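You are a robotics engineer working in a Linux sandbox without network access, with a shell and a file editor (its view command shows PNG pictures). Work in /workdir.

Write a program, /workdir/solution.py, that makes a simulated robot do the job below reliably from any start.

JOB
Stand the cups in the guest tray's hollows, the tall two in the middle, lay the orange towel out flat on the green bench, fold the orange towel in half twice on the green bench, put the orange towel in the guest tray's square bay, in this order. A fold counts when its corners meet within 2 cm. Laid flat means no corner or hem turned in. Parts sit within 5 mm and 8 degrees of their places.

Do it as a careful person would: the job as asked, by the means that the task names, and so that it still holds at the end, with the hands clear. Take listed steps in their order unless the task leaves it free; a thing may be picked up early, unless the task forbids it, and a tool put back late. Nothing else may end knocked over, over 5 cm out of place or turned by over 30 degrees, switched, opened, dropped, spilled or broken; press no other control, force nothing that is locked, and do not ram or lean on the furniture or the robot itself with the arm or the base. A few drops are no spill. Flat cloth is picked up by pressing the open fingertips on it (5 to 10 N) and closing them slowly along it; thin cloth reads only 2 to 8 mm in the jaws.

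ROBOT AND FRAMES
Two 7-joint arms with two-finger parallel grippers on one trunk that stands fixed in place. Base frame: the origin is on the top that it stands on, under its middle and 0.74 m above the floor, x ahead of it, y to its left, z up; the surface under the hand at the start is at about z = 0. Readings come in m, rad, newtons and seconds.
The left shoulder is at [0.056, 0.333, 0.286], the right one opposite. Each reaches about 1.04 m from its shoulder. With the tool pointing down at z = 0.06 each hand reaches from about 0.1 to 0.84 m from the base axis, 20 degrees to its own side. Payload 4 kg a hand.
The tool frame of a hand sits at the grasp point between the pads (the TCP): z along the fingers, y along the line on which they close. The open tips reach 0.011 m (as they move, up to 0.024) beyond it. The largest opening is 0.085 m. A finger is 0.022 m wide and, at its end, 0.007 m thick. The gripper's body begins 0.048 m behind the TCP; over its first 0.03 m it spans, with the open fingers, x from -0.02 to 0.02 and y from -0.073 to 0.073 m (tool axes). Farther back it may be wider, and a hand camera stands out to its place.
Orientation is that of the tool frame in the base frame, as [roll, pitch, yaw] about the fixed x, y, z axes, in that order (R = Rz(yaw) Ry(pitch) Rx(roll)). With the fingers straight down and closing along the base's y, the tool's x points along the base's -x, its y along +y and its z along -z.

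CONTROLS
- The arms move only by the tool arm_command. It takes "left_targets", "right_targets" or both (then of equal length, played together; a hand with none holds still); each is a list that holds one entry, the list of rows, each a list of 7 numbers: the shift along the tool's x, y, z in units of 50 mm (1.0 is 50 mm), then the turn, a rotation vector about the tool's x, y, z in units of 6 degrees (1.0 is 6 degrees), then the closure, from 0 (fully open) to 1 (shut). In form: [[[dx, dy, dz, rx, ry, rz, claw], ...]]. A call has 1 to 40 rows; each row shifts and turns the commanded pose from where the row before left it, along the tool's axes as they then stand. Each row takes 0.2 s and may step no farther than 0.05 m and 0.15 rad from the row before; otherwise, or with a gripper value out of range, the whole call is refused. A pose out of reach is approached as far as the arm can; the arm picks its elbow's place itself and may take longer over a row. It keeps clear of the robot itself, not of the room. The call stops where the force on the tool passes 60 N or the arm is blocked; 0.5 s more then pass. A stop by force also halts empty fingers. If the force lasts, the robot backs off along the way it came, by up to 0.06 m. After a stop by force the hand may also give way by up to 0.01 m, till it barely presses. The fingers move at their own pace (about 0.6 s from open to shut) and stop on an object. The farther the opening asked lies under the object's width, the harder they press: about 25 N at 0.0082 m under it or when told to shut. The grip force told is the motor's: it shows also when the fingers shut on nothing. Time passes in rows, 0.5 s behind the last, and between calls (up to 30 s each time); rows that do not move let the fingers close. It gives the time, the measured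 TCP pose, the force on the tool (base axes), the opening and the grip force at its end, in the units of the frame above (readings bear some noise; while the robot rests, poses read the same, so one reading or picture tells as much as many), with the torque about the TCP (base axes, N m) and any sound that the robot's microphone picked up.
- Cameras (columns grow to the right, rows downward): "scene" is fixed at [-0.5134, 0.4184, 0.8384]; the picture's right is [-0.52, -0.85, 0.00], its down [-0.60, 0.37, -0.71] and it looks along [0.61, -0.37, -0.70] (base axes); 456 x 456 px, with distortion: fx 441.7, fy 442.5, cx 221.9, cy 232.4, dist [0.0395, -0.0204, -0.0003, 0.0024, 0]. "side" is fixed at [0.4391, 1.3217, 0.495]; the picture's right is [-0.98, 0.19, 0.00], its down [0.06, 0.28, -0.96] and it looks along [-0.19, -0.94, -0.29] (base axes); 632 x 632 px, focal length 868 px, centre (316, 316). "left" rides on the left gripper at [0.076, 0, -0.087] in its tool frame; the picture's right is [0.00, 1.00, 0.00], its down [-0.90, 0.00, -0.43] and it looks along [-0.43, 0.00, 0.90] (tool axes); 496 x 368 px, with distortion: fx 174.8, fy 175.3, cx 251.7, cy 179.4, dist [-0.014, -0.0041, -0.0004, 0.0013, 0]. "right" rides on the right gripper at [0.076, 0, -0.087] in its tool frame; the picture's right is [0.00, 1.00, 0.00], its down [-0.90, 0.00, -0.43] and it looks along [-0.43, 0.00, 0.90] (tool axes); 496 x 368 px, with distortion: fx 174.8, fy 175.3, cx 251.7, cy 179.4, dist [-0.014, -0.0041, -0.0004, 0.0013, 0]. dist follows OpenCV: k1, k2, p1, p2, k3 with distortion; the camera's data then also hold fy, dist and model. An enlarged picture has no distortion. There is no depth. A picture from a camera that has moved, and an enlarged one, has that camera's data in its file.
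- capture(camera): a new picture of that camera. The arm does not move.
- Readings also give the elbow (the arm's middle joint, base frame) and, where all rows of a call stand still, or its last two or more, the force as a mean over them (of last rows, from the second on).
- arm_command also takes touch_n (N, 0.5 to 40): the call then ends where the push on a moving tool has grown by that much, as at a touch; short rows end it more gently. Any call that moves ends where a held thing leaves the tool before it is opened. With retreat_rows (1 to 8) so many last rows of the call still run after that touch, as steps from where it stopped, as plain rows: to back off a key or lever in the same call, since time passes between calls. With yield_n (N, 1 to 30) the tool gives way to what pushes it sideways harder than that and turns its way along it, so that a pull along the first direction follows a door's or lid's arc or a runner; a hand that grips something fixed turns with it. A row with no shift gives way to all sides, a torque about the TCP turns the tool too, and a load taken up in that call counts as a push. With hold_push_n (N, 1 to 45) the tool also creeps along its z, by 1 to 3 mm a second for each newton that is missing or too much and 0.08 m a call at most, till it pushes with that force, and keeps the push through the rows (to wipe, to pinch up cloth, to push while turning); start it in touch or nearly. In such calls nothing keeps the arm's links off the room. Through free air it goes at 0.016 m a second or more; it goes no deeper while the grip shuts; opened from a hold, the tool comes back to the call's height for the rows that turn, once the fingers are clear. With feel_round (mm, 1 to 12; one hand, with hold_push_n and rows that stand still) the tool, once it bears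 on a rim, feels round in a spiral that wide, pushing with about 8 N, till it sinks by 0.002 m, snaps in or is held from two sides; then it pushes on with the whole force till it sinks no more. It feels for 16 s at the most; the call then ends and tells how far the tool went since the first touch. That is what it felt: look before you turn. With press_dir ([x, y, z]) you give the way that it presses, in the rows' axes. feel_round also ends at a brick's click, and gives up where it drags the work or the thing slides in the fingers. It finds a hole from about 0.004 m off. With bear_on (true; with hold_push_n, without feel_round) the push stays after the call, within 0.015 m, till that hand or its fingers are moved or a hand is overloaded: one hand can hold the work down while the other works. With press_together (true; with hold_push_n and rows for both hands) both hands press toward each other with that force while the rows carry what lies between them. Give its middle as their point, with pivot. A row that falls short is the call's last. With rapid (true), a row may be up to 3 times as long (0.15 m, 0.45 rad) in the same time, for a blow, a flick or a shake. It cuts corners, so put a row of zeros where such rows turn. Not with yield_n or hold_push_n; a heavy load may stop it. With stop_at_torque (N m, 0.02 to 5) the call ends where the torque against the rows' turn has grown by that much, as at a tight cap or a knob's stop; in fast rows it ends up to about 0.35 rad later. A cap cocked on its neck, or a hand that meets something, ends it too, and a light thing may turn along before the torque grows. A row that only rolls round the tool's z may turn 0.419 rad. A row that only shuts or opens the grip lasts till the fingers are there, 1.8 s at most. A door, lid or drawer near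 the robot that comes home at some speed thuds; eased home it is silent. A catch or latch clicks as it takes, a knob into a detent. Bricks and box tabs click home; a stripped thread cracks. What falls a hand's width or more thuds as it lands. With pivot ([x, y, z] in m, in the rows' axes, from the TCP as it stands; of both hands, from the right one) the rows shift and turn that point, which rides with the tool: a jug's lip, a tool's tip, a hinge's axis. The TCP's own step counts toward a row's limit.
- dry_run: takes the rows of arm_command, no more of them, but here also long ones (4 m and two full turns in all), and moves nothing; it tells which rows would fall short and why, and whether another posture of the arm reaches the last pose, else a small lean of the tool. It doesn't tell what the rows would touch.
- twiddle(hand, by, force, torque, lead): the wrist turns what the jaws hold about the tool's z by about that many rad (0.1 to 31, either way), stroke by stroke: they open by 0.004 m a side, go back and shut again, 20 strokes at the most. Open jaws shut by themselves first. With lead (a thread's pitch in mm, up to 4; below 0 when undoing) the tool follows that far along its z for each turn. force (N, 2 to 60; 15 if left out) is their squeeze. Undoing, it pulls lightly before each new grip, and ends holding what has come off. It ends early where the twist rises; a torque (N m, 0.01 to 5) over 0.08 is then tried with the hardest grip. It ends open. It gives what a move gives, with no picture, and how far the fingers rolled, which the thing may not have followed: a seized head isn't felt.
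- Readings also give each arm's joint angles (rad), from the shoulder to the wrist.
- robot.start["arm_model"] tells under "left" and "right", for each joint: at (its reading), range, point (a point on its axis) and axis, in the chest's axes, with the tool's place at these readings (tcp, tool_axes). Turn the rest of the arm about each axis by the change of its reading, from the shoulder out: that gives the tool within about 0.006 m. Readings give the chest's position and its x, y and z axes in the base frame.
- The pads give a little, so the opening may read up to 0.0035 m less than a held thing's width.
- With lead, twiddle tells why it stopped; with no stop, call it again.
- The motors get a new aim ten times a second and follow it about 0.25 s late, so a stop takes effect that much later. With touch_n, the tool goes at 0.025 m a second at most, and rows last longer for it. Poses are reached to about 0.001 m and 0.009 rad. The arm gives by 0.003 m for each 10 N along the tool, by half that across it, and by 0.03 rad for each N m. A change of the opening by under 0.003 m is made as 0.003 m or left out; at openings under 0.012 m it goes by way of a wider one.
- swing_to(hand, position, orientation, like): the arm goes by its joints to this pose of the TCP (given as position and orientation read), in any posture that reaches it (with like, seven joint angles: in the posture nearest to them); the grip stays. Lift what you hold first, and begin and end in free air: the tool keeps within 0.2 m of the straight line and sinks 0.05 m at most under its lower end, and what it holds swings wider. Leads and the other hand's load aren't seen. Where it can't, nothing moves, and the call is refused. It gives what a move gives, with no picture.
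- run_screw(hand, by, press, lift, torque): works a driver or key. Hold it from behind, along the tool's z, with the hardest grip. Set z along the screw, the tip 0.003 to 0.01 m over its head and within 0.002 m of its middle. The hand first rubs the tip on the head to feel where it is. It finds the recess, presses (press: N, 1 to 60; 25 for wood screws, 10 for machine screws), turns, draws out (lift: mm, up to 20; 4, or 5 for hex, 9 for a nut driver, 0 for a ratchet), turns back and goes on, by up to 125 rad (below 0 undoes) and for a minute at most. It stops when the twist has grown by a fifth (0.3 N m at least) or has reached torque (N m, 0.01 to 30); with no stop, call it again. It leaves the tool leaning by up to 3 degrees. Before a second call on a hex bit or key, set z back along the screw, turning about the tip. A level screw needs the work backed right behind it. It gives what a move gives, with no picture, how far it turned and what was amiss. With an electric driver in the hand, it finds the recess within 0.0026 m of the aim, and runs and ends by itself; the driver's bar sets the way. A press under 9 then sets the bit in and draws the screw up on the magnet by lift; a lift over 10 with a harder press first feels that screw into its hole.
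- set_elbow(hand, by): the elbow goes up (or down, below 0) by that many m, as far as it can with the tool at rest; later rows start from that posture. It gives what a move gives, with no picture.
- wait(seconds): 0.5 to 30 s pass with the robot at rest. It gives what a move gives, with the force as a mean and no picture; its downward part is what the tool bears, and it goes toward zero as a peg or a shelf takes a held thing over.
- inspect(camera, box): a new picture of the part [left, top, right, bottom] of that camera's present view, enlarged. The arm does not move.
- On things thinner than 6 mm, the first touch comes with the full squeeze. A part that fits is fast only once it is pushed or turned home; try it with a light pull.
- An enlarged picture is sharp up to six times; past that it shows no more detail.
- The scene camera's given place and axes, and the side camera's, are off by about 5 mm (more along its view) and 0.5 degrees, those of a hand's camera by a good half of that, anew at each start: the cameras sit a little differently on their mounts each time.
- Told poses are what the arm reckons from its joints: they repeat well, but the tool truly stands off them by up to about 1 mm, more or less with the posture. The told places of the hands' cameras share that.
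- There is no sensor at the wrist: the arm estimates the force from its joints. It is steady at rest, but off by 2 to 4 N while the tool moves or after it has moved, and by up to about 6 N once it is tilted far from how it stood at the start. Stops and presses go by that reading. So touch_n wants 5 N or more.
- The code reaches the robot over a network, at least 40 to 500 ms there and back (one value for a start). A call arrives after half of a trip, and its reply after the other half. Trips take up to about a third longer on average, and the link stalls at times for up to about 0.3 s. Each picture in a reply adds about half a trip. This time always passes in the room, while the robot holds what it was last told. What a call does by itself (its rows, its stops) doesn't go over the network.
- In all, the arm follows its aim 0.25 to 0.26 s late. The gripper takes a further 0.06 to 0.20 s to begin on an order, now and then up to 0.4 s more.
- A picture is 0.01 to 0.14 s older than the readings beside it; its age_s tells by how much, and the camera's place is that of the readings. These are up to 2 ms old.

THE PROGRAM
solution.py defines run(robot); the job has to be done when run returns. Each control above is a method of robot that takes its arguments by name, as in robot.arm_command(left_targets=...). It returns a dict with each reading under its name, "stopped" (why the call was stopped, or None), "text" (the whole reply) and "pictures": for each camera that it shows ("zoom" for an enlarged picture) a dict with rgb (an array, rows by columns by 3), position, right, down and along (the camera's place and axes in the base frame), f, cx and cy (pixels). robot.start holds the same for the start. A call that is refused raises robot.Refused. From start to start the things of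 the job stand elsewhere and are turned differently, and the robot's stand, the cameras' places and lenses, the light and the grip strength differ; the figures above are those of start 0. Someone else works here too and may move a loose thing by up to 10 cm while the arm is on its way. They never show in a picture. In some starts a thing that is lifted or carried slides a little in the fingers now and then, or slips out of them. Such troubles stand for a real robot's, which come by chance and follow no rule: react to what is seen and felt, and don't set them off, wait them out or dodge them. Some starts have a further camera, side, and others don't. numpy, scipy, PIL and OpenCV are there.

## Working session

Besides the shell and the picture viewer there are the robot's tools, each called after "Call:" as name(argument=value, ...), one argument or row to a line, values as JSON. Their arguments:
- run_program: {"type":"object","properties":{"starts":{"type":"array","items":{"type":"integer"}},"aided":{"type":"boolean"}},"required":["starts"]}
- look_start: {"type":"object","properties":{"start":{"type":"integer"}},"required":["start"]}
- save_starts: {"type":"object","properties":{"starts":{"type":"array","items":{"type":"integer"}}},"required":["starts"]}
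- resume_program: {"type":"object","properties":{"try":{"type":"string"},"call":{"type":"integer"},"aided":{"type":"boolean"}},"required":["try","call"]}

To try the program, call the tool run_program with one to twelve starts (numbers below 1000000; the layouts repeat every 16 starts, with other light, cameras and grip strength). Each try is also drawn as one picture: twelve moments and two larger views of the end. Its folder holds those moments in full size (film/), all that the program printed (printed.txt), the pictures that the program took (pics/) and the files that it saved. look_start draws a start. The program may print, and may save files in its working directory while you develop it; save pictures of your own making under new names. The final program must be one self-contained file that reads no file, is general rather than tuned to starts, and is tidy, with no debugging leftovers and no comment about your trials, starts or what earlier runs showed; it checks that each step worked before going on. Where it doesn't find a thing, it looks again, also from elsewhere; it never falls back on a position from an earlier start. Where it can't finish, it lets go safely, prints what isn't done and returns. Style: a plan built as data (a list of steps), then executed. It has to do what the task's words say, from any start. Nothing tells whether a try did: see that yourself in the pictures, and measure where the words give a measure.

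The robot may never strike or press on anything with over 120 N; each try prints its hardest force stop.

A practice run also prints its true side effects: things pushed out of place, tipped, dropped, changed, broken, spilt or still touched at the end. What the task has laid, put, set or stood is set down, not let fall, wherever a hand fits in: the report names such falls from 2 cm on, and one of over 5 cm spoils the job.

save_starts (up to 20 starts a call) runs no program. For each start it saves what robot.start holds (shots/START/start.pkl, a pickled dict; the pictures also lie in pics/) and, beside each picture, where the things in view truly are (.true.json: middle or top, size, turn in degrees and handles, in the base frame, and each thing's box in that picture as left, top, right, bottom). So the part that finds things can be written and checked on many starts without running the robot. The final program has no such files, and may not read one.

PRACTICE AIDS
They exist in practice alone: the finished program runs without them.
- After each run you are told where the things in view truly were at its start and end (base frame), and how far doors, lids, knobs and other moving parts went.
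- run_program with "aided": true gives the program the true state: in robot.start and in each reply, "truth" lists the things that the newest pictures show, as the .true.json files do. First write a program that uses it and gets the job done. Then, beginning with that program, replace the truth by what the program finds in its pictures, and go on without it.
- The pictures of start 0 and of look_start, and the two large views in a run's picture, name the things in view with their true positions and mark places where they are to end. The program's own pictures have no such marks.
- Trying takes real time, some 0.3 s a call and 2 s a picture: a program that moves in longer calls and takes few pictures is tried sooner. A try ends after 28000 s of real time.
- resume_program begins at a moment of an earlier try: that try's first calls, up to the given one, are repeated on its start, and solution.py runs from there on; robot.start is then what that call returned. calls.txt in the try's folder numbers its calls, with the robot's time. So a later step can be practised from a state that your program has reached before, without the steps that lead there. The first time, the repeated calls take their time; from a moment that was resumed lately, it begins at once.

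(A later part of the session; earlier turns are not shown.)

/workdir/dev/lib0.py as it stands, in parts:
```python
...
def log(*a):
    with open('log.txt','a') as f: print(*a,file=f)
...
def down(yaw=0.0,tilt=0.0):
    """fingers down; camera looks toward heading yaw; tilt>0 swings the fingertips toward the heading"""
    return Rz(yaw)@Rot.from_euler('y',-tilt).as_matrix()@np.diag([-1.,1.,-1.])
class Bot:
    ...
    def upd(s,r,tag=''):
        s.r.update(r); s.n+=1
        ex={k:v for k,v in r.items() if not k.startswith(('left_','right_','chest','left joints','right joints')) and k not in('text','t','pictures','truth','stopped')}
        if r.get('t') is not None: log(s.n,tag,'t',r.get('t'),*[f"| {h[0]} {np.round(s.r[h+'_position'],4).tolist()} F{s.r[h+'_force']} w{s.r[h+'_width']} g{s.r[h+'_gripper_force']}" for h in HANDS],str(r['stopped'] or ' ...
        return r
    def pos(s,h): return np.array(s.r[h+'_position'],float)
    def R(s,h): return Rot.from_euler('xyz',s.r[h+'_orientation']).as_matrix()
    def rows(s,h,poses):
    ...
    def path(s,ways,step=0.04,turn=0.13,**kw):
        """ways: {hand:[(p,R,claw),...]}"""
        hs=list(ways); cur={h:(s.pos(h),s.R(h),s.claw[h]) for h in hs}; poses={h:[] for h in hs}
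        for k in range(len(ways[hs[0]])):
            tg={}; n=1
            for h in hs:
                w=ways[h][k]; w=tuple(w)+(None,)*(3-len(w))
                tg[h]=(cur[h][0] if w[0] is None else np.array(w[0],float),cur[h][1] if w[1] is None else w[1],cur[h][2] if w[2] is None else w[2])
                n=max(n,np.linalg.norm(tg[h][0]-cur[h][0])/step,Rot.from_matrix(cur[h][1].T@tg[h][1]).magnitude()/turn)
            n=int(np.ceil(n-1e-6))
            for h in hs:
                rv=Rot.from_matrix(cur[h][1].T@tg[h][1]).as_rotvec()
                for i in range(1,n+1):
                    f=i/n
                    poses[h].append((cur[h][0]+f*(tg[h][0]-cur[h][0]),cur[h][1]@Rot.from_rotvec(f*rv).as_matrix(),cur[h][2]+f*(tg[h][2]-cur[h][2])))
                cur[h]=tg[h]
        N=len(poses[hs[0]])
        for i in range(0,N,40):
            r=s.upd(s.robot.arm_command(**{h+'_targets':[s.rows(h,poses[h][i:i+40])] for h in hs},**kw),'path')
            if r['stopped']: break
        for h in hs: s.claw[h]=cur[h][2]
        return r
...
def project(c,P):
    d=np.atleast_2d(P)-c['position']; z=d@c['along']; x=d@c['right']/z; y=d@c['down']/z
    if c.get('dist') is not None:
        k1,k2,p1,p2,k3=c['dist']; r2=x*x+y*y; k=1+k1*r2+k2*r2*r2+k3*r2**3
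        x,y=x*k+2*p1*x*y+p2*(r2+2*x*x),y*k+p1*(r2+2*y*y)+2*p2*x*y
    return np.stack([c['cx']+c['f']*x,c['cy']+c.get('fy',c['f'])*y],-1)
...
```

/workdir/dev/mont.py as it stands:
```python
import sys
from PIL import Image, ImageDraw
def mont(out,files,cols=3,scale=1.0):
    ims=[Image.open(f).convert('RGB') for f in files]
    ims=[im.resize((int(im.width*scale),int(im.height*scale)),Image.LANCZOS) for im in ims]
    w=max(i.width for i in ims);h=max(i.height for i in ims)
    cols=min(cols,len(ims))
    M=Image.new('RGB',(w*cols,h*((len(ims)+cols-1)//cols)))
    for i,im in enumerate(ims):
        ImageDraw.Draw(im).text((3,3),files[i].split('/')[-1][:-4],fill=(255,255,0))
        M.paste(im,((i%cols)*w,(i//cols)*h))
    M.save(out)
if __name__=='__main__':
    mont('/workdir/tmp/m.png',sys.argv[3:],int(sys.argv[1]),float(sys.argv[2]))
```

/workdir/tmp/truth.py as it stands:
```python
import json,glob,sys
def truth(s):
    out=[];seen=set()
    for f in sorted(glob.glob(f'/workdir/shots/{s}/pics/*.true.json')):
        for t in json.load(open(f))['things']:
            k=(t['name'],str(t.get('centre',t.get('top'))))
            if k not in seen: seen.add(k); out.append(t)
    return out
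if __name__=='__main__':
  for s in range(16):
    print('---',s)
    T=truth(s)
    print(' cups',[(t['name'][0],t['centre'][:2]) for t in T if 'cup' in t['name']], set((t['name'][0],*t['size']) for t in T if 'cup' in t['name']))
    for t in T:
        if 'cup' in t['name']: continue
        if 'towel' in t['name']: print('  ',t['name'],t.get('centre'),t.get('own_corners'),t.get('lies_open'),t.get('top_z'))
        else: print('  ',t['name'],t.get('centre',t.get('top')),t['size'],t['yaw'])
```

Call:
resume_program(
  try="runs/005_start4",
  call=26,
  aided=true,
)

```text
start 4: the program ran to its end; ended at 125 s after 66 calls; force stops 0; side effects: none; picture: runs/006_start4/film.png
truly, at the start (base frame, m): low tasting cup middle [0.155, 0.342, 0.014], turned 88.0 degrees; tall aroma cup middle [0.181, 0.006, 0.025], turned 109.0 degrees; tall aroma cup middle [0.198, 0.269, 0.025], turned -162.0 degrees; low tasting cup middle [0.084, 0.056, 0.014], turned 172.0 degrees; orange towel middle [0.407, -0.25, 0.018], its own corners [[0.402, -0.143, 0.001], [0.374, -0.229, 0.001], [0.336, -0.345, 0.019], [0.503, -0.209, 0.019]], 24% lying open; green bench top [0.345, -0.195, 0.0], turned -90.0 degrees; guest tray's square bay top [0.452, 0.23, 0.006], turned -90.0 degrees; guest tray middle [0.42, 0.23, 0.009], turned -90.0 degrees; red tape gun middle [0.253, 0.552, 0.029], turned 5.0 degrees
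truly, at the end (base frame, m): low tasting cup middle [0.155, 0.342, 0.014], turned 88.0 degrees; tall aroma cup middle [0.181, 0.006, 0.025], turned 109.0 degrees; tall aroma cup middle [0.198, 0.269, 0.025], turned -162.0 degrees; low tasting cup middle [0.084, 0.056, 0.014], turned 172.0 degrees; orange towel middle [0.422, -0.186, 0.003], its own corners [[0.574, -0.068, 0.001], [0.53, -0.31, 0.001], [0.283, -0.311, 0.006], [0.3, -0.042, 0.014]], 94% lying open; green bench top [0.345, -0.195, 0.0], turned -90.0 degrees; guest tray's square bay top [0.452, 0.23, 0.006], turned -90.0 degrees; teal t-shirt middle [0.629, -0.624, 0.032], its own corners (two of the hem, then the upper outer ends) [[0.611, -0.685, 0.007], [0.606, -0.625, 0.006], [0.609, -0.542, 0.006], [0.662, -0.693, 0.006]], the middle of its top edge [0.649, -0.57, 0.011], 22% lying open; guest tray middle [0.42, 0.23, 0.009], turned -90.0 degrees; bamboo basket middle [0.62, -0.63, 0.03], turned -90.0 degrees; folded teal t-shirt middle [0.34, -0.606, 0.01], turned -91.0 degrees; folded teal t-shirt middle [0.33, -0.61, 0.031], turned -89.0 degrees
```

```bash
cd /workdir; grep -v "path t" runs/006_start4/log.txt | sed 's/| l [^|]*|/|/' | cut -c1-150; python3 dev/mont.py 4 0.75 runs/006_start4/pics/*zoom.png
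```

```text
1  t 41.6 | r [0.4096, -0.1333, 0.3122] F[-0.5, -1.6, 2.0] w0.0343 g0.1  
VARIANT perp 0.028 0 0.03 -0.7159299436226303
6 pinch t 52.9 | r [0.4976, -0.2339, 0.0257] F[-1.2, -2.2, 7.8] w0.0019 g29.1  {'the left upper arm leant on something, up to 7 N': '', 'hardest press
   TOWEL ([[0.515, 0.006, 0.001], [0.516, -0.251, 0.013], [0.265, -0.286, 0.006], [0.242, -0.017, 0.014]], 0.94, 0.019)
   TOWEL ([[0.515, 0.006, 0.001], [0.507, -0.246, 0.046], [0.264, -0.286, 0.006], [0.242, -0.017, 0.014]], 0.94, 0.046)
   TOWEL ([[0.516, 0.005, 0.001], [0.522, -0.257, 0.018], [0.263, -0.287, 0.006], [0.243, -0.017, 0.015]], 0.97, 0.018)
VARIANT edge 0.026 0.014 0.03 0.11531623024203519
14 pinch t 62.1 | r [0.5086, -0.2324, 0.026] F[-0.3, -1.8, 8.6] w0.0016 g32.3  {'the left upper arm leant on something, up to 7 N': '', 'hardest press
   TOWEL ([[0.534, -0.013, 0.001], [0.526, -0.248, 0.001], [0.267, -0.287, 0.007], [0.259, -0.019, 0.014]], 0.95, 0.016)
   TOWEL ([[0.534, -0.013, 0.001], [0.516, -0.239, 0.021], [0.267, -0.288, 0.006], [0.259, -0.019, 0.014]], 0.94, 0.04)
   TOWEL ([[0.534, -0.013, 0.001], [0.532, -0.271, 0.003], [0.266, -0.288, 0.006], [0.259, -0.019, 0.014]], 0.98, 0.014)
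VARIANT perp 0.02 0 0.024 -0.7573625673712248
22 pinch t 71.2 | r [0.5183, -0.2568, 0.0256] F[-0.1, -2.3, 8.3] w0.0 g30.5  {'the left upper arm leant on something, up to 4 N': '', 'hardest press o
   TOWEL ([[0.533, -0.012, 0.001], [0.534, -0.274, 0.002], [0.27, -0.291, 0.006], [0.259, -0.021, 0.014]], 0.96, 0.017)
   TOWEL ([[0.533, -0.012, 0.001], [0.538, -0.272, 0.004], [0.27, -0.291, 0.006], [0.259, -0.021, 0.014]], 0.97, 0.014)
   TOWEL ([[0.533, -0.012, 0.001], [0.537, -0.275, 0.004], [0.27, -0.291, 0.006], [0.259, -0.021, 0.014]], 0.98, 0.014)
VARIANT edge 0.02 0.012 0.022 0.05985351711567333
30 pinch t 80.6 | r [0.5256, -0.2547, 0.0257] F[-1.2, -1.1, 10.3] w0.0019 g40.0  {'hardest press of base, trunk or arm so far': '70 N', 'stops so far'
   TOWEL ([[0.535, -0.01, 0.001], [0.532, -0.267, 0.001], [0.275, -0.294, 0.006], [0.261, -0.025, 0.014]], 0.97, 0.014)
   TOWEL ([[0.535, -0.011, 0.001], [0.518, -0.261, 0.024], [0.275, -0.294, 0.006], [0.26, -0.025, 0.014]], 0.95, 0.044)
   TOWEL ([[0.535, -0.011, 0.001], [0.531, -0.275, 0.001], [0.275, -0.294, 0.006], [0.26, -0.025, 0.014]], 0.98, 0.014)
VARIANT diag 0.032 0 0.03 0.8148644467345805
38 pinch t 89.6 | r [0.5104, -0.2533, 0.0262] F[-0.2, -3.2, 11.7] w0.0024 g34.4  {'hardest press of base, trunk or arm so far': '70 N', 'stops so far'
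   TOWEL ([[0.537, -0.011, 0.001], [0.517, -0.27, 0.002], [0.281, -0.299, 0.007], [0.264, -0.032, 0.014]], 0.97, 0.014)
   TOWEL ([[0.538, -0.012, 0.001], [0.512, -0.262, 0.023], [0.281, -0.299, 0.007], [0.264, -0.032, 0.014]], 0.95, 0.042)
   TOWEL ([[0.538, -0.012, 0.001], [0.523, -0.276, 0.001], [0.281, -0.299, 0.007], [0.264, -0.032, 0.014]], 0.97, 0.017)
VARIANT edge 0.01 0.014 0.044 0.09475669854491642
46 pinch t 102.9 | r [0.5101, -0.2659, 0.0254] F[-0.5, 0.0, 6.2] w0.0029 g15.0  {'hardest press of base, trunk or arm so far': '70 N', 'stops so far':
   TOWEL ([[0.55, -0.031, 0.001], [0.531, -0.269, 0.001], [0.277, -0.302, 0.007], [0.276, -0.035, 0.014]], 0.96, 0.022)
   TOWEL ([[0.551, -0.032, 0.001], [0.522, -0.264, 0.034], [0.276, -0.302, 0.007], [0.276, -0.035, 0.014]], 0.93, 0.053)
   TOWEL ([[0.551, -0.032, 0.001], [0.533, -0.286, 0.002], [0.28, -0.303, 0.006], [0.277, -0.036, 0.014]], 0.97, 0.016)
VARIANT edge 0.018 0.014 0.044 0.0670928226993519
54 pinch t 111.1 | r [0.5209, -0.2675, 0.0254] F[1.7, 1.0, 7.1] w0.0032 g31.5  {'hardest press of base, trunk or arm so far': '70 N', 'stops so far': 
   TOWEL ([[0.563, -0.047, 0.001], [0.533, -0.267, 0.001], [0.278, -0.305, 0.007], [0.289, -0.038, 0.014]], 0.93, 0.022)
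   TOWEL ([[0.564, -0.051, 0.001], [0.525, -0.263, 0.033], [0.278, -0.305, 0.006], [0.29, -0.037, 0.014]], 0.91, 0.055)
   TOWEL ([[0.564, -0.05, 0.001], [0.537, -0.298, 0.001], [0.277, -0.305, 0.006], [0.29, -0.037, 0.014]], 0.97, 0.018)
VARIANT perp 0.02 0 0.05 -0.8261618040839607
62 pinch t 121.1 | r [0.5245, -0.2824, 0.0266] F[1.4, -1.3, 9.4] w0.004 g40.0  {'hardest press of base, trunk or arm so far': '70 N', 'stops so far': 
   TOWEL ([[0.574, -0.068, 0.001], [0.535, -0.298, 0.001], [0.29, -0.313, 0.006], [0.3, -0.042, 0.014]], 0.9, 0.024)
   TOWEL ([[0.574, -0.069, 0.001], [0.526, -0.293, 0.03], [0.289, -0.313, 0.006], [0.3, -0.042, 0.014]], 0.89, 0.042)
   TOWEL ([[0.574, -0.068, 0.001], [0.53, -0.31, 0.001], [0.283, -0.311, 0.006], [0.3, -0.042, 0.014]], 0.94, 0.021)
```

View /workdir/tmp/m.png

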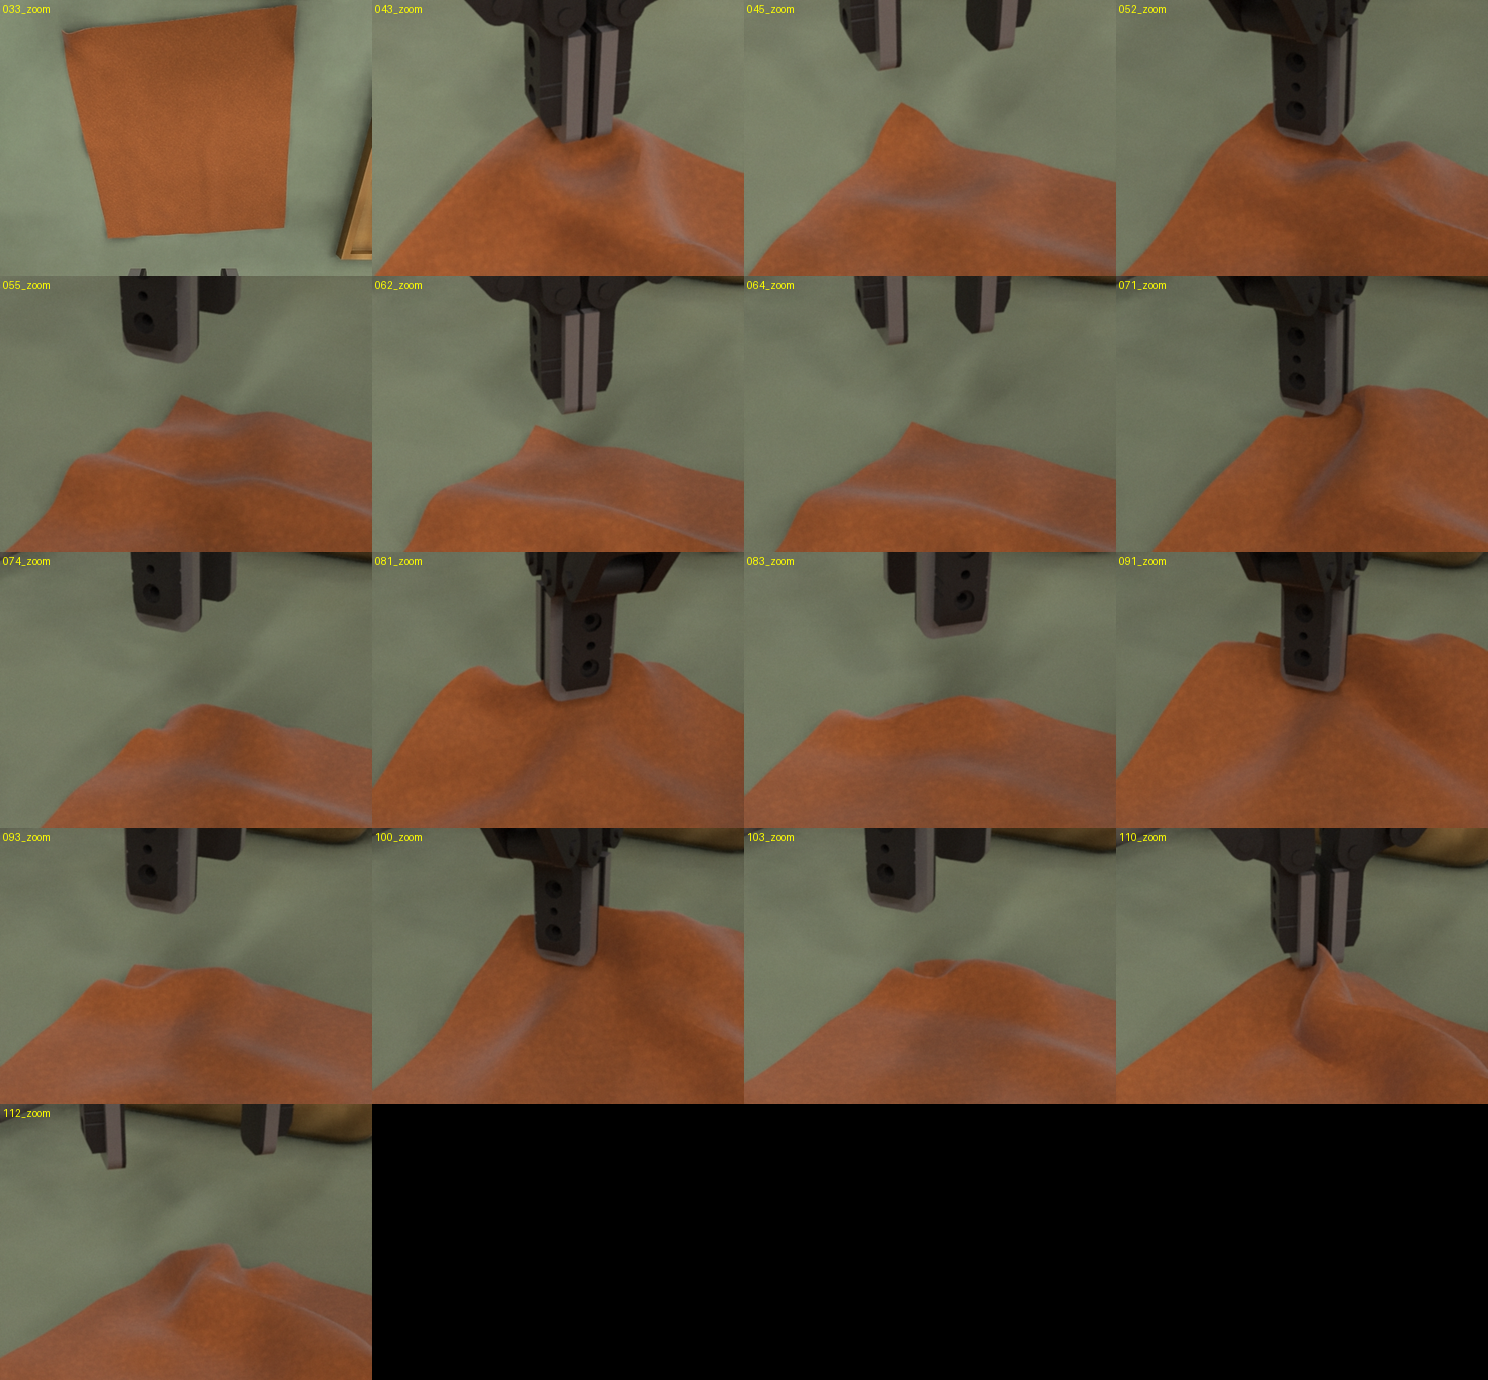

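```bash
cd /workdir; sed -n 1,8p runs/006_start4/log.txt | cut -c1-520; ls runs/006_start4/film; python3 dev/mont.py 3 0.9 runs/006_start4/film/0[35]*.png runs/006_start4/film/11*.png
```

```text
1  t 41.6 | l [0.3999, 0.2494, 0.2498] F[-0.3, -1.3, 0.5] w0.0852 g0.1 | r [0.4096, -0.1333, 0.3122] F[-0.5, -1.6, 2.0] w0.0343 g0.1  
2 path t 42.4 | l [0.3999, 0.2493, 0.2498] F[-0.2, -1.4, 0.5] w0.0852 g0.1 | r [0.4095, -0.1333, 0.3142] F[0.0, -1.0, 1.4] w0.0343 g0.2  
VARIANT perp 0.028 0 0.03 -0.7159299436226303
4 path t 47.3 | l [0.4472, -0.1223, 0.0675] F[1.7, 3.9, -4.6] w0.0852 g0.0 | r [0.4094, -0.1337, 0.3141] F[-0.4, -0.9, 1.4] w0.0343 g0.1 stopped in row 19 (left hand): the arm was blocked (upper arm on somet {'the left upper arm leant on something, up to 71 N': '', 'hardest press of base, trunk or arm so far': '70 N', 'stops so far': 1, 'stopped in row 19 (left hand)': 'the arm was blocked (upper arm on something outside); the commanded pose is now the measured one'}
5 path t 50.5 | l [0.4472, -0.1225, 0.068] F[1.8, 2.9, -5.4] w0.0852 g0.2 | r [0.4979, -0.2338, 0.0253] F[-1.9, -0.7, 13.3] w0.03 g0.5  {'the left upper arm leant on something, up to 14 N': '', 'hardest press of base, trunk or arm so far': '70 N', 'stops so far': 1}
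6 pinch t 52.9 | l [0.4472, -0.1225, 0.068] F[1.8, 3.0, -5.4] w0.0852 g0.0 | r [0.4976, -0.2339, 0.0257] F[-1.2, -2.2, 7.8] w0.0019 g29.1  {'the left upper arm leant on something, up to 7 N': '', 'hardest press of base, trunk or arm so far': '70 N', 'stops so far': 1}
   TOWEL ([[0.515, 0.006, 0.001], [0.516, -0.251, 0.013], [0.265, -0.286, 0.006], [0.242, -0.017, 0.014]], 0.94, 0.019)
7 path t 53.9 | l [0.4472, -0.1225, 0.068] F[1.8, 3.0, -5.4] w0.0852 g0.0 | r [0.4885, -0.2286, 0.0581] F[0.4, -2.2, 0.4] w0.0019 g29.2  {'the left upper arm leant on something, up to 9 N': '', 'hardest press of base, trunk or arm so far': '70 N', 'stops so far': 1}
00_0s.png
01_12s.png
02_26s.png
03_33s.png
04_47s.png
05_60s.png
06_71s.png
07_84s.png
08_96s.png
09_103s.png
10_114s.png
11_125s.png
```

View /workdir/tmp/m.png

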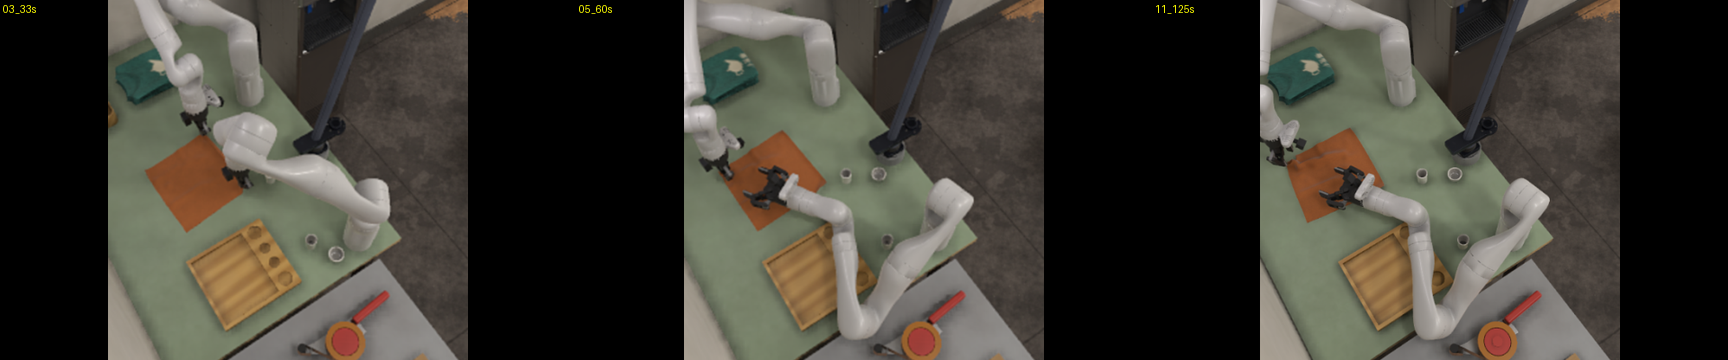

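```bash
cd /workdir; cat > tmp/col.py <<'E'
import sys,pickle,json,numpy as np,cv2
sys.path[:0]=['dev','tmp']
from lib0 import project
from truth import truth
from PIL import Image
def rect(c,x0,y0,nx,ny,z,res):
    X,Y=np.meshgrid(x0+res*np.arange(nx),y0+res*np.arange(ny),indexing='ij')
    uv=project(c,np.stack([X.ravel(),Y.ravel(),np.full(X.size,z)],1)).reshape(nx,ny,2).astype(np.float32)
    return cv2.remap(c['rgb'],uv[...,0],uv[...,1],cv2.INTER_CUBIC)
for s in range(16):
    d=pickle.load(open(f'shots/{s}/start.pkl','rb')); T=truth(s)
    tw=[t for t in T if 'towel' in t['name']][0]['centre']; tr=[t for t in T if t['name']=='guest tray'][0]['centre']
    c=d['pictures']['right']; f=lambda a:np.log((a[...,0]+3.)/(a[...,1]+3.)); g=lambda a:np.log((a[...,1]+3.)/(a[...,2]+3.))
    a=rect(c,tw[0]-.12,tw[1]-.12,120,120,0.01,.002); t=rect(c,tr[0]-.11,tr[1]-.11,110,80,0.018,.002)
    A=f(a); b=np.median(A); m=cv2.erode((A>b+.3).astype(np.uint8),np.ones((5,5)))>0
    print(s,'bench %.2f %.2f'%(b,np.median(g(a))),'towel',np.round(np.percentile(A[m],[2,20,50,90])-b,2),'gb %.2f'%np.median(g(a)[m]),'tray',np.round(np.percentile(f(t),[5,50,95,99.5])-b,2),'gb %.2f'%np.median(g(t)))
c=json.load(open('runs/002_start0/pics/005_zoom.json')); c={k:np.array(v) if isinstance(v,list) else v for k,v in c.items()}; c['rgb']=np.array(Image.open('runs/002_start0/pics/005_zoom.png').convert('RGB'))
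m=rect(c,0.28,0.10,400,1040,0.018,.00025); 
for k in range(0,1040,40): m[:8,k]=255
for k in range(0,400,40): m[k,:8]=255
Image.fromarray(m).save('tmp/m.png')
E
python3 tmp/col.py
```

```text
0 bench -0.09 0.16 towel [0.42 0.51 0.57 0.6 ] gb 0.48 tray [0.29 0.31 0.36 0.49] gb 0.48
1 bench -0.04 0.17 towel [0.41 0.54 0.59 0.62] gb 0.52 tray [0.28 0.31 0.36 0.53] gb 0.49
2 bench -0.08 0.18 towel [0.4  0.48 0.56 0.62] gb 0.46 tray [0.27 0.31 0.35 0.48] gb 0.49
3 bench -0.09 0.20 towel [0.4  0.5  0.56 0.58] gb 0.53 tray [0.27 0.3  0.34 0.45] gb 0.48
4 bench -0.06 0.20 towel [0.4  0.49 0.56 0.63] gb 0.45 tray [0.28 0.31 0.36 0.49] gb 0.50
5 bench -0.09 0.18 towel [0.4  0.51 0.55 0.59] gb 0.53 tray [0.27 0.3  0.34 0.43] gb 0.49
6 bench -0.08 0.16 towel [0.44 0.54 0.58 0.6 ] gb 0.49 tray [0.27 0.31 0.35 0.38] gb 0.45
7 bench -0.09 0.15 towel [0.38 0.49 0.56 0.59] gb 0.47 tray [0.28 0.31 0.34 0.48] gb 0.44
8 bench 0.00 0.13 towel [0.37 0.45 0.49 0.53] gb 0.51 tray [0.   0.18 0.22 0.33] gb 0.37
9 bench -0.13 0.13 towel [0.43 0.52 0.58 0.61] gb 0.45 tray [0.28 0.31 0.36 0.45] gb 0.46
10 bench -0.04 0.21 towel [0.44 0.51 0.56 0.6 ] gb 0.54 tray [0.29 0.31 0.34 0.38] gb 0.53
11 bench -0.09 0.20 towel [0.4  0.49 0.56 0.61] gb 0.49 tray [0.28 0.31 0.37 0.4 ] gb 0.51
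12 bench -0.07 0.13 towel [0.43 0.53 0.57 0.6 ] gb 0.47 tray [0.28 0.31 0.35 0.49] gb 0.44
13 bench -0.01 0.19 towel [0.44 0.51 0.55 0.59] gb 0.53 tray [0.29 0.31 0.35 0.47] gb 0.53
14 bench -0.01 0.20 towel [0.41 0.5  0.57 0.61] gb 0.53 tray [0.27 0.3  0.34 0.52] gb 0.50
15 bench -0.09 0.15 towel [0.38 0.51 0.58 0.63] gb 0.46 tray [0.27 0.31 0.35 0.47] gb 0.44
```

View /workdir/tmp/m.png

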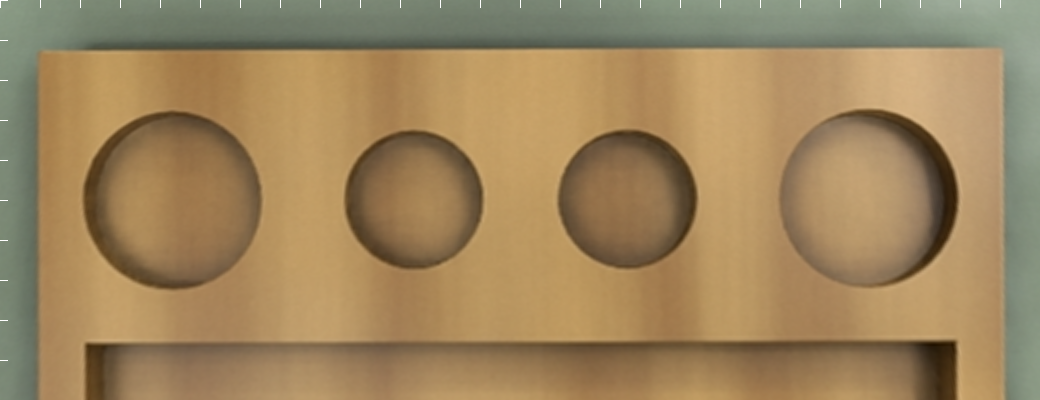

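```bash
mkdir -p /workdir/src; cd /workdir; cat > src/10_core.py <<'E'
"""Sets out a guest tray: cups into its hollows, the towel laid flat, folded twice and put in its bay."""
from dataclasses import dataclass, replace
from itertools import permutations

import cv2
import numpy as np
from scipy import ndimage
from scipy.optimize import least_squares
from scipy.spatial.transform import Rotation

HANDS = ("left", "right")
SIDE = {"left": 1.0, "right": -1.0}
UP = np.array([0.0, 0.0, 1.0])

# The robot (m, rad).
MAX_OPENING = 0.085
WRIST_TO_TCP = 0.31
WRIST_RANGE = (0.255, 0.72)          # distance from shoulder to wrist at which an arm moves freely
HEADING_RANGE = (-0.5, 4.2)          # heading from the arm's own bearing, toward its own side
CAMERA_PLACE = np.array([0.076, 0.0, -0.087])
CAMERA_AXES = np.array([[0.0, 1.0, 0.0], [-0.9026, 0.0, -0.4305], [-0.4305, 0.0, 0.9026]]).T


class Trouble(Exception):
    """A move or a step that did not work out."""


def unit(v):
    return np.asarray(v, float) / np.linalg.norm(v)


def dist(a, b):
    return float(np.linalg.norm(np.asarray(a) - np.asarray(b)))


def bearing(v):
    return float(np.arctan2(v[1], v[0]))


def toward(angle):
    return np.array([np.cos(angle), np.sin(angle)])


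def leftward(v):
    return np.array([-v[1], v[0]])


def wrap(angle, period=2 * np.pi):
    return (angle + period / 2) % period - period / 2


def at_height(xy, z):
    xy = np.asarray(xy, float)
    return np.concatenate([xy, np.full(xy.shape[:-1] + (1,), z)], axis=-1)


def tip_reach(opening):
    """How far the fingertips stand beyond the TCP at this opening."""
    return 0.0238 - 0.0128 * (opening / MAX_OPENING) ** 3


# ---------------------------------------------------------------- moving

@dataclass(frozen=True)
class Pose:
    """A hand with its fingers down. The camera looks toward `heading` and the jaws close across it;
    `lean` carries the wrist toward the heading."""
    xy: np.ndarray
    z: float
    heading: float = 0.0
    lean: float = 0.0
    opening: float = MAX_OPENING

    @property
    def position(self):
        return at_height(self.xy, self.z)

    @property
    def axes(self):
        return Rotation.from_euler("ZY", [self.heading, self.lean]).as_matrix() @ np.diag([-1.0, 1.0, -1.0])

    def but(self, **changes):
        return replace(self, **changes)

    def shifted(self, by=(0.0, 0.0), up=0.0):
        return replace(self, xy=self.xy + np.asarray(by), z=self.z + up)

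    def blend(self, other, f):
        names = ("xy", "z", "heading", "lean", "opening")
        return Pose(*[(1 - f) * np.asarray(getattr(self, n)) + f * np.asarray(getattr(other, n)) for n in names])


class Rig:
    """The robot's arms and hand cameras."""

    def __init__(self, robot):
        self.robot = robot
        self.state = dict(robot.start)
        chest = np.array(self.state["chest position"])
        self.shoulder = {h: np.array([0.06, 0.33 * SIDE[h], 0.0]) + chest for h in HANDS}
        self.lens = dict(robot.start.get("pictures", {}))
        self.mount = {h: np.zeros(6) for h in HANDS}
        self.aim = {h: self.measured(h) for h in HANDS}
        self.pose = {}
        for h in HANDS:
            opening = self.width(h) if self.width(h) > 0.012 else 0.0
            self.pose[h] = self.fit_heading(h, self.read_pose(h, 0.0, min(opening, MAX_OPENING)))

    def measured(self, hand):
        return (np.array(self.state[hand + "_position"], float),
                Rotation.from_euler("xyz", self.state[hand + "_orientation"]).as_matrix())

    def width(self, hand):
        return self.state[hand + "_width"]

    def force(self, hand):
        return np.array(self.state[hand + "_force"], float)

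    def read_pose(self, hand, near_heading, opening):
        position, axes = self.measured(hand)
        heading = near_heading + wrap(bearing(axes[:, 1]) - np.pi / 2 - near_heading)
        lean = float(np.arctan2(-axes[:2, 2] @ toward(heading), -axes[2, 2]))
        return Pose(position[:2], position[2], heading, lean, opening)

    def wrist_offset(self, hand, pose):
        return pose.position - WRIST_TO_TCP * pose.axes[:, 2] - self.shoulder[hand]

    def wrist_turn(self, hand, pose):
        return SIDE[hand] * (pose.heading - bearing(self.wrist_offset(hand, pose)))

    def fit_heading(self, hand, pose):
        """The same pose, with its heading counted within the wrist's own range."""
        off = self.wrist_turn(hand, pose) - np.mean(HEADING_RANGE)
        return pose.but(heading=pose.heading + SIDE[hand] * (wrap(off) - off))

    def reaches(self, hand, pose):
        span = np.linalg.norm(self.wrist_offset(hand, pose))
        return (WRIST_RANGE[0] <= span <= WRIST_RANGE[1]
                and HEADING_RANGE[0] <= self.wrist_turn(hand, pose) <= HEADING_RANGE[1])

    def _poses(self, ways, step):
        poses = {h: [self.pose[h]] for h in ways}
        for goals in zip(*ways.values()):
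            legs = [(poses[h][-1], goal) for h, goal in zip(ways, goals)]
            count = max(max(dist(a.position, b.position) / step,
                            np.hypot(a.heading - b.heading, a.lean - b.lean) / 0.135) for a, b in legs)
            count = max(1, int(np.ceil(count - 1e-6)))
            for h, (a, b) in zip(ways, legs):
                poses[h] += [a.blend(b, (i + 1) / count) for i in range(count)]
        return {h: p[1:] for h, p in poses.items()}

    def _rows(self, hand, poses):
        position, axes = self.aim[hand]
        rows = []
        for pose in poses:
            shift = axes.T @ (pose.position - position) / 0.05
            turn = Rotation.from_matrix(axes.T @ pose.axes).as_rotvec() / np.radians(6)
            claw = np.clip(1 - pose.opening / MAX_OPENING, 0, 1)
            rows.append([float(v) for v in (*shift, *turn, claw)])
            position, axes = pose.position, pose.axes
        return [rows]

    def can_move(self, ways):
        """Whether the arms could go through these poses."""
        poses = self._poses(ways, 0.08)
        if len(next(iter(poses.values()))) > 40:
            poses = {h: p[::-1][::len(p) // 40 + 1][::-1] for h, p in poses.items()}
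        reply = self.robot.dry_run(**{h + "_targets": self._rows(h, p) for h, p in poses.items()})
        note("dry", reply["text"][:260])  # DEV
        return "fall short" not in reply["text"]

    def move(self, ways, step=0.04, pressing=False, **options):
        """Take each hand through its list of poses, together. Returns True where a touch or a lost
        load ended the move early; raises Trouble where an arm was blocked or fell short."""
        poses = self._poses(ways, step)
        for first in range(0, len(next(iter(poses.values()))), 40):
            part = {h: p[first:first + 40] for h, p in poses.items()}
            try:
                reply = self.robot.arm_command(**{h + "_targets": self._rows(h, p) for h, p in part.items()}, **options)
            except self.robot.Refused as refusal:
                raise Trouble(f"a move was refused ({refusal})")
            self.state.update(reply)
            note_reply(self, reply)  # DEV
            astray = max(dist(self.measured(h)[0], p[-1].position) for h, p in part.items()) > 0.012
            for h, p in part.items():
                self._follow(h, p[-1], bool(reply["stopped"]) or astray, pressing)
            if reply["stopped"] and "blocked" not in reply["stopped"]:
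                return True
            if reply["stopped"] or astray:
                raise Trouble("an arm did not get to its pose")
        return False

    def _follow(self, hand, goal, ended_early, pressing):
        """Keep track of the pose that the robot aims at, which the next rows start from."""
        position, axes = self.measured(hand)
        if ended_early:
            self.aim[hand] = (position, axes)
            self.pose[hand] = self.read_pose(hand, self.fit_heading(hand, self.read_pose(hand, 0, 0)).heading, goal.opening)
            return
        share = 0.0 if pressing else 0.5
        lag = Rotation.from_matrix(goal.axes.T @ axes).as_rotvec()
        self.aim[hand] = (goal.position + share * (position - goal.position),
                          goal.axes @ Rotation.from_rotvec(share * lag).as_matrix())
        self.pose[hand] = goal

    def go(self, hand, *poses, **options):
        return self.move({hand: list(poses)}, **options)

    def rest(self, seconds=0.5):
        self.state.update(self.robot.wait(seconds=seconds))

    def travel(self, goals, height=0.16):
        """Take the hands to these poses over everything on the bench."""
        ways = {}
        for h, goal in goals.items():
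            now, goal = self.pose[h], self.fit_heading(h, goal)
            ways[h] = [now.but(z=max(now.z, height)), goal.but(z=max(goal.z, height)), goal]
        self.move(ways, step=0.045)

    def parked(self, hand):
        return Pose(np.array([0.40, 0.36 * SIDE[hand]]), 0.26, 0.0, 0.0, MAX_OPENING)

    def park(self, *hands):
        goals = {h: self.parked(h) for h in hands if dist(self.pose[h].position, self.parked(h).position) > 0.01}
        if goals:
            self.travel(goals)

    def picture(self, camera):
        reply = self.robot.capture(camera=camera)
        self.state.update(reply)
        return Picture(reply["pictures"][camera], self.mount.get(camera))

    def close_up(self, hand, points):
        """An enlarged picture from this hand that holds these points."""
        position, axes = self.measured(hand)
        lens, view = self.lens[hand], axes @ CAMERA_AXES
        seen = (points - position - axes @ CAMERA_PLACE) @ view
        pixels = [lens["cx"], lens["cy"]] + lens["f"] * seen[:, :2] / np.maximum(seen[:, 2:], 0.02)
        size = np.array(lens["rgb"].shape[1::-1])
        low = np.clip(pixels.min(0), 0, size - 40)
        high = np.clip(pixels.max(0), low + 40, size)
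        reply = self.robot.inspect(camera=hand, box=[int(v) for v in (*low, *high)])
        self.state.update(reply)
        return Picture(reply["pictures"]["zoom"], self.mount[hand])


# ---------------------------------------------------------------- pictures

class Picture:
    """A picture with its camera. `mount` corrects the camera's told place (m) and axes (rad)."""

    def __init__(self, data, mount=None):
        self.data = data
        self.rgb = np.asarray(data["rgb"], np.float32)
        self.axes = np.stack([data["right"], data["down"], data["along"]], axis=1).astype(float)
        self.position = np.array(data["position"], float)
        if mount is not None:
            self.position = self.position + self.axes @ mount[:3]
            self.axes = self.axes @ Rotation.from_rotvec(mount[3:]).as_matrix()
        self.focal = np.array([data["f"], data.get("fy", data["f"])])
        self.centre = np.array([data["cx"], data["cy"]])

    def project(self, points):
        seen = (points - self.position) @ self.axes
        depth = np.maximum(seen[..., 2], 1e-3)
        x, y = np.clip(seen[..., 0] / depth, -2, 2), np.clip(seen[..., 1] / depth, -2, 2)
        if self.data.get("dist") is not None:
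            k1, k2, p1, p2, k3 = self.data["dist"]
            r2 = x * x + y * y
            k = 1 + r2 * (k1 + r2 * (k2 + r2 * k3))
            x, y = (x * k + 2 * p1 * x * y + p2 * (r2 + 2 * x * x), y * k + p1 * (r2 + 2 * y * y) + 2 * p2 * x * y)
        return self.centre + self.focal * np.stack([x, y], axis=-1)

    def on_plane(self, pixels, z):
        """Where pixels of an enlarged picture lie at height z."""
        rays = at_height((pixels - self.centre) / self.focal, 1.0) @ self.axes.T
        return (self.position + rays * ((z - self.position[2]) / rays[..., 2])[..., None])[..., :2]

    def sample(self, points):
        """The colours at a grid of points, and which of these are in the picture."""
        pixels = self.project(points).astype(np.float32)
        inside = np.all((pixels >= 1) & (pixels <= np.array(self.rgb.shape[1::-1]) - 2), axis=-1)
        colours = cv2.remap(self.rgb, pixels[..., 0], pixels[..., 1], cv2.INTER_LINEAR, borderMode=cv2.BORDER_REPLICATE)
        return colours, inside


def redness(rgb):
    return np.log((rgb[..., 0] + 3) / (rgb[..., 1] + 3))


def yellowness(rgb):
    return np.log((rgb[..., 1] + 3) / (rgb[..., 2] + 3))


class TopView:
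    """A picture laid out on the plane at height z: rows run along x, columns along y."""

    def __init__(self, picture, centre, half, z, cell=0.001):
        self.picture, self.cell = picture, cell
        self.origin = np.asarray(centre, float) - half
        counts = np.round(2 * np.broadcast_to(half, 2) / cell).astype(int) + 1
        self.grid = self.origin + cell * np.stack(np.indices(counts), axis=-1)
        self.rgb, self.seen = picture.sample(at_height(self.grid, z))
        smooth = cv2.GaussianBlur(self.rgb, (0, 0), 0.8)
        red, yellow = redness(smooth), yellowness(smooth)
        green = self.seen & (red < 0.08) & (red > -0.25) & (yellow - red > 0.13)
        self.bench = np.median(smooth[green], axis=0) if green.sum() > 200 else np.array([130.0, 140.0, 118.0])
        self.red = red - redness(self.bench)
        self.yellow = yellow - yellowness(self.bench)

    def place(self, cells):
        return self.origin + self.cell * np.asarray(cells, float)

    def value(self, field, xy):
        cells = (np.asarray(xy) - self.origin) / self.cell
        return ndimage.map_coordinates(np.asarray(field, np.float32), np.moveaxis(cells, -1, 0), order=1)


def square(centre, half, z):
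    return at_height(centre + half * np.array([[1, 1], [1, -1], [-1, -1], [-1, 1]]), z)


def disc(radius):
    return cv2.getStructuringElement(cv2.MORPH_ELLIPSE, (2 * radius + 1, 2 * radius + 1))


def opened(mask, radius):
    return cv2.morphologyEx(mask.astype(np.uint8), cv2.MORPH_OPEN, disc(radius)) > 0

E
cat > dev/devhead.py <<'E'

# ---- dev only
import os, time, pickle
def note(*a):
    with open('log.txt','a') as f: print(*[np.round(x,4).tolist() if isinstance(x,np.ndarray) else round(x,4) if isinstance(x,float) else x for x in a],file=f)
def note_reply(rig,r):
    ex={k:v for k,v in r.items() if not k.startswith(('left_','right_','chest','left joints','right joints','stopped in')) and k not in('text','t','pictures','truth','stopped')}
    note('  t',r.get('t'),*[f"| {h[0]} {np.round(r[h+'_position'],4).tolist()} F{r[h+'_force']} w{r[h+'_width']} g{r[h+'_gripper_force']} ez{r[h+'_elbow'][2]:.2f}" for h in HANDS],str(r['stopped'] or '')[:90],str(ex or '')[:300])
def true_towel(rig):
    t=[t for t in rig.state.get('truth',[]) if t['name']=='orange towel']; return t[0] if t else None
def show(rig,tag=''):
    t=true_towel(rig)
    if t: note('TOWEL',tag,t['own_corners'],t['lies_open'],t['top_z'])
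COUNT=[0]
def save_view(tag,view,marks=(),rig=None,lines=()):
    COUNT[0]+=1
    im=np.ascontiguousarray(np.clip(view.rgb*view.seen[...,None],0,255).astype(np.uint8)[...,::-1])
    px=lambda p:tuple(int(round(v)) for v in ((np.asarray(p[:2])-view.origin)/view.cell)[::-1])
    for p in marks: cv2.circle(im,px(p),4,(255,255,255),1)
    for a,b in lines: cv2.line(im,px(a),px(b),(255,255,0),1)
    t=rig and true_towel(rig)
    if t:
        for p in t['own_corners']: cv2.circle(im,px(p),2,(255,0,0),-1)
    cv2.imwrite(f'v{COUNT[0]:02d}_{tag}.png',im)
    d=dict(view.picture.data); d['truth']=t; d['used']=(view.picture.position,view.picture.axes); d['origin']=view.origin; d['shape']=view.seen.shape
    pickle.dump(d,open(f'v{COUNT[0]:02d}_{tag}.pkl','wb'))
E
cat > src/30_outline.py <<'E'

# ---------------------------------------------------------------- seeing the towel

TOWEL_SIDE = 0.28


class Outline:
    """The towel's outline on a top view, counter-clockwise in steps of 2 mm."""

    def __init__(self, view, mask):
        self.view, self.mask = view, mask
        self.area = mask.sum() * view.cell ** 2
        self.centre = view.grid[mask].mean(axis=0)
        self.whole = not (ndimage.binary_dilation(mask, iterations=3) & ~ndimage.binary_erosion(view.seen)).any()
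        contours, _ = cv2.findContours(mask.astype(np.uint8), cv2.RETR_EXTERNAL, cv2.CHAIN_APPROX_NONE)
        line = view.place(max(contours, key=len)[:, 0, ::-1])
        if cv2.contourArea(line.astype(np.float32), True) < 0:
            line = line[::-1]
        line = ndimage.gaussian_filter1d(line, 1.0, axis=0, mode="wrap")
        line = np.vstack([line, line[:1]])
        run = np.concatenate([[0], np.cumsum(np.linalg.norm(np.diff(line, axis=0), axis=1))])
        self.line = np.stack([np.interp(np.arange(0, run[-1], 0.002), run, line[:, k]) for k in (0, 1)], axis=1)

    def angles(self, steps):
        """The inner angle at each point of the outline, between the points so many steps before and after."""
        ahead, behind = np.roll(self.line, -steps, 0) - self.line, np.roll(self.line, steps, 0) - self.line
        return (np.arctan2(behind[:, 1], behind[:, 0]) - np.arctan2(ahead[:, 1], ahead[:, 0])) % (2 * np.pi)

    def tips(self):
        """Indices of the points where the outline comes to a tip."""
        angle = (self.angles(7) + self.angles(14)) / 2
        sharpest = ndimage.minimum_filter1d(angle, 21, mode="wrap")
        return np.flatnonzero((angle == sharpest) & (angle < np.radians(140)))

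    def inward(self, index):
        near = self.line[np.arange(index - 16, index + 17) % len(self.line)]
        return unit(near.mean(axis=0) - self.line[index])

    def stretch(self, first, last):
        return self.line[np.arange(first, first + (last - first) % len(self.line) + 1) % len(self.line)]

    def cover(self, points):
        return float(self.view.value(self.mask, points).mean())


def find_towel(view, tray=None):
    """The outline of the largest orange patch. Over the tray only a full orange counts, as the wood is near it."""
    strong = opened((view.red > 0.45) & (view.yellow > 0.1) & view.seen, max(1, round(0.004 / view.cell)))
    weak = (view.red > 0.24) & (view.yellow > -0.05) & view.seen
    if tray is not None:
        wood = tray.covers(view.grid, 0.012)
        weak &= ~wood | (ndimage.binary_dilation(strong, disc(max(1, round(0.003 / view.cell)))) & (view.red > 0.42))
    labels, count = ndimage.label(opened(weak, 1))
    if count == 0:
        return None
    seeds = ndimage.sum(strong, labels, np.arange(1, count + 1)) * view.cell ** 2
    if seeds.max() < 0.003:
        return None
    return Outline(view, ndimage.binary_fill_holes(labels == 1 + np.argmax(seeds)))


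def rank_edges(outline):
    """Pairs of tips, likeliest first, that may be the two ends of one hem."""
    tips, angle = outline.tips(), outline.angles(14)
    ranked = []
    for first, last in permutations(tips, 2):
        a, b = outline.line[first], outline.line[last]
        between, span = outline.stretch(first, last), dist(a, b)
        if span < 0.15 or 0.002 * len(between) > 1.6 * span:
            continue
        inward = (between - a) @ leftward(unit(b - a))
        crooked = np.abs(inward).mean() + np.maximum(inward, 0).mean()
        blunt = sum(max(0.0, angle[i] - np.radians(95)) for i in (first, last))
        misfit = max(0.3 * (TOWEL_SIDE - span), 2 * (span - TOWEL_SIDE - 0.008), 0)
        ranked.append((crooked + 0.03 * blunt + misfit, first, last))
    return sorted(ranked)

E
cat > dev/off1.py <<'E'
import sys; sys.path.insert(0,'/workdir/tmp')
exec(open('/workdir/src/10_core.py').read()+open('/workdir/dev/devhead.py').read()+open('/workdir/src/30_outline.py').read())
from truth import truth
ims=[]
for s in range(16):
    d=pickle.load(open(f'/workdir/shots/{s}/start.pkl','rb')); t=[t for t in truth(s) if 'towel' in t['name']][0]
    v=TopView(Picture(d['pictures']['right']),t['centre'][:2],0.16,0.008); o=find_towel(v)
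    im=np.ascontiguousarray(v.rgb.clip(0,255).astype(np.uint8)[...,::-1]); px=lambda p:tuple(int(round(x)) for x in ((np.asarray(p[:2])-v.origin)/v.cell)[::-1])
    for i in o.tips(): cv2.circle(im,px(o.line[i]),4,(255,255,255),1)
    for p in t['own_corners']: cv2.circle(im,px(p),2,(255,0,0),-1)
    R=rank_edges(o)
    for k,(c,a,b) in enumerate(R[:2]): cv2.line(im,px(o.line[a]),px(o.line[b]),(255,255,0) if k==0 else (0,0,0),1)
    cv2.putText(im,' '.join('%.3f'%r[0] for r in R[:3]),(3,14),0,0.45,(0,0,0))
    ims.append(im)
cv2.imwrite('/workdir/tmp/m.png',np.vstack([np.hstack(ims[i:i+4]) for i in range(0,16,4)]))
E
python3 dev/off1.py
```

```text
(no output)
```

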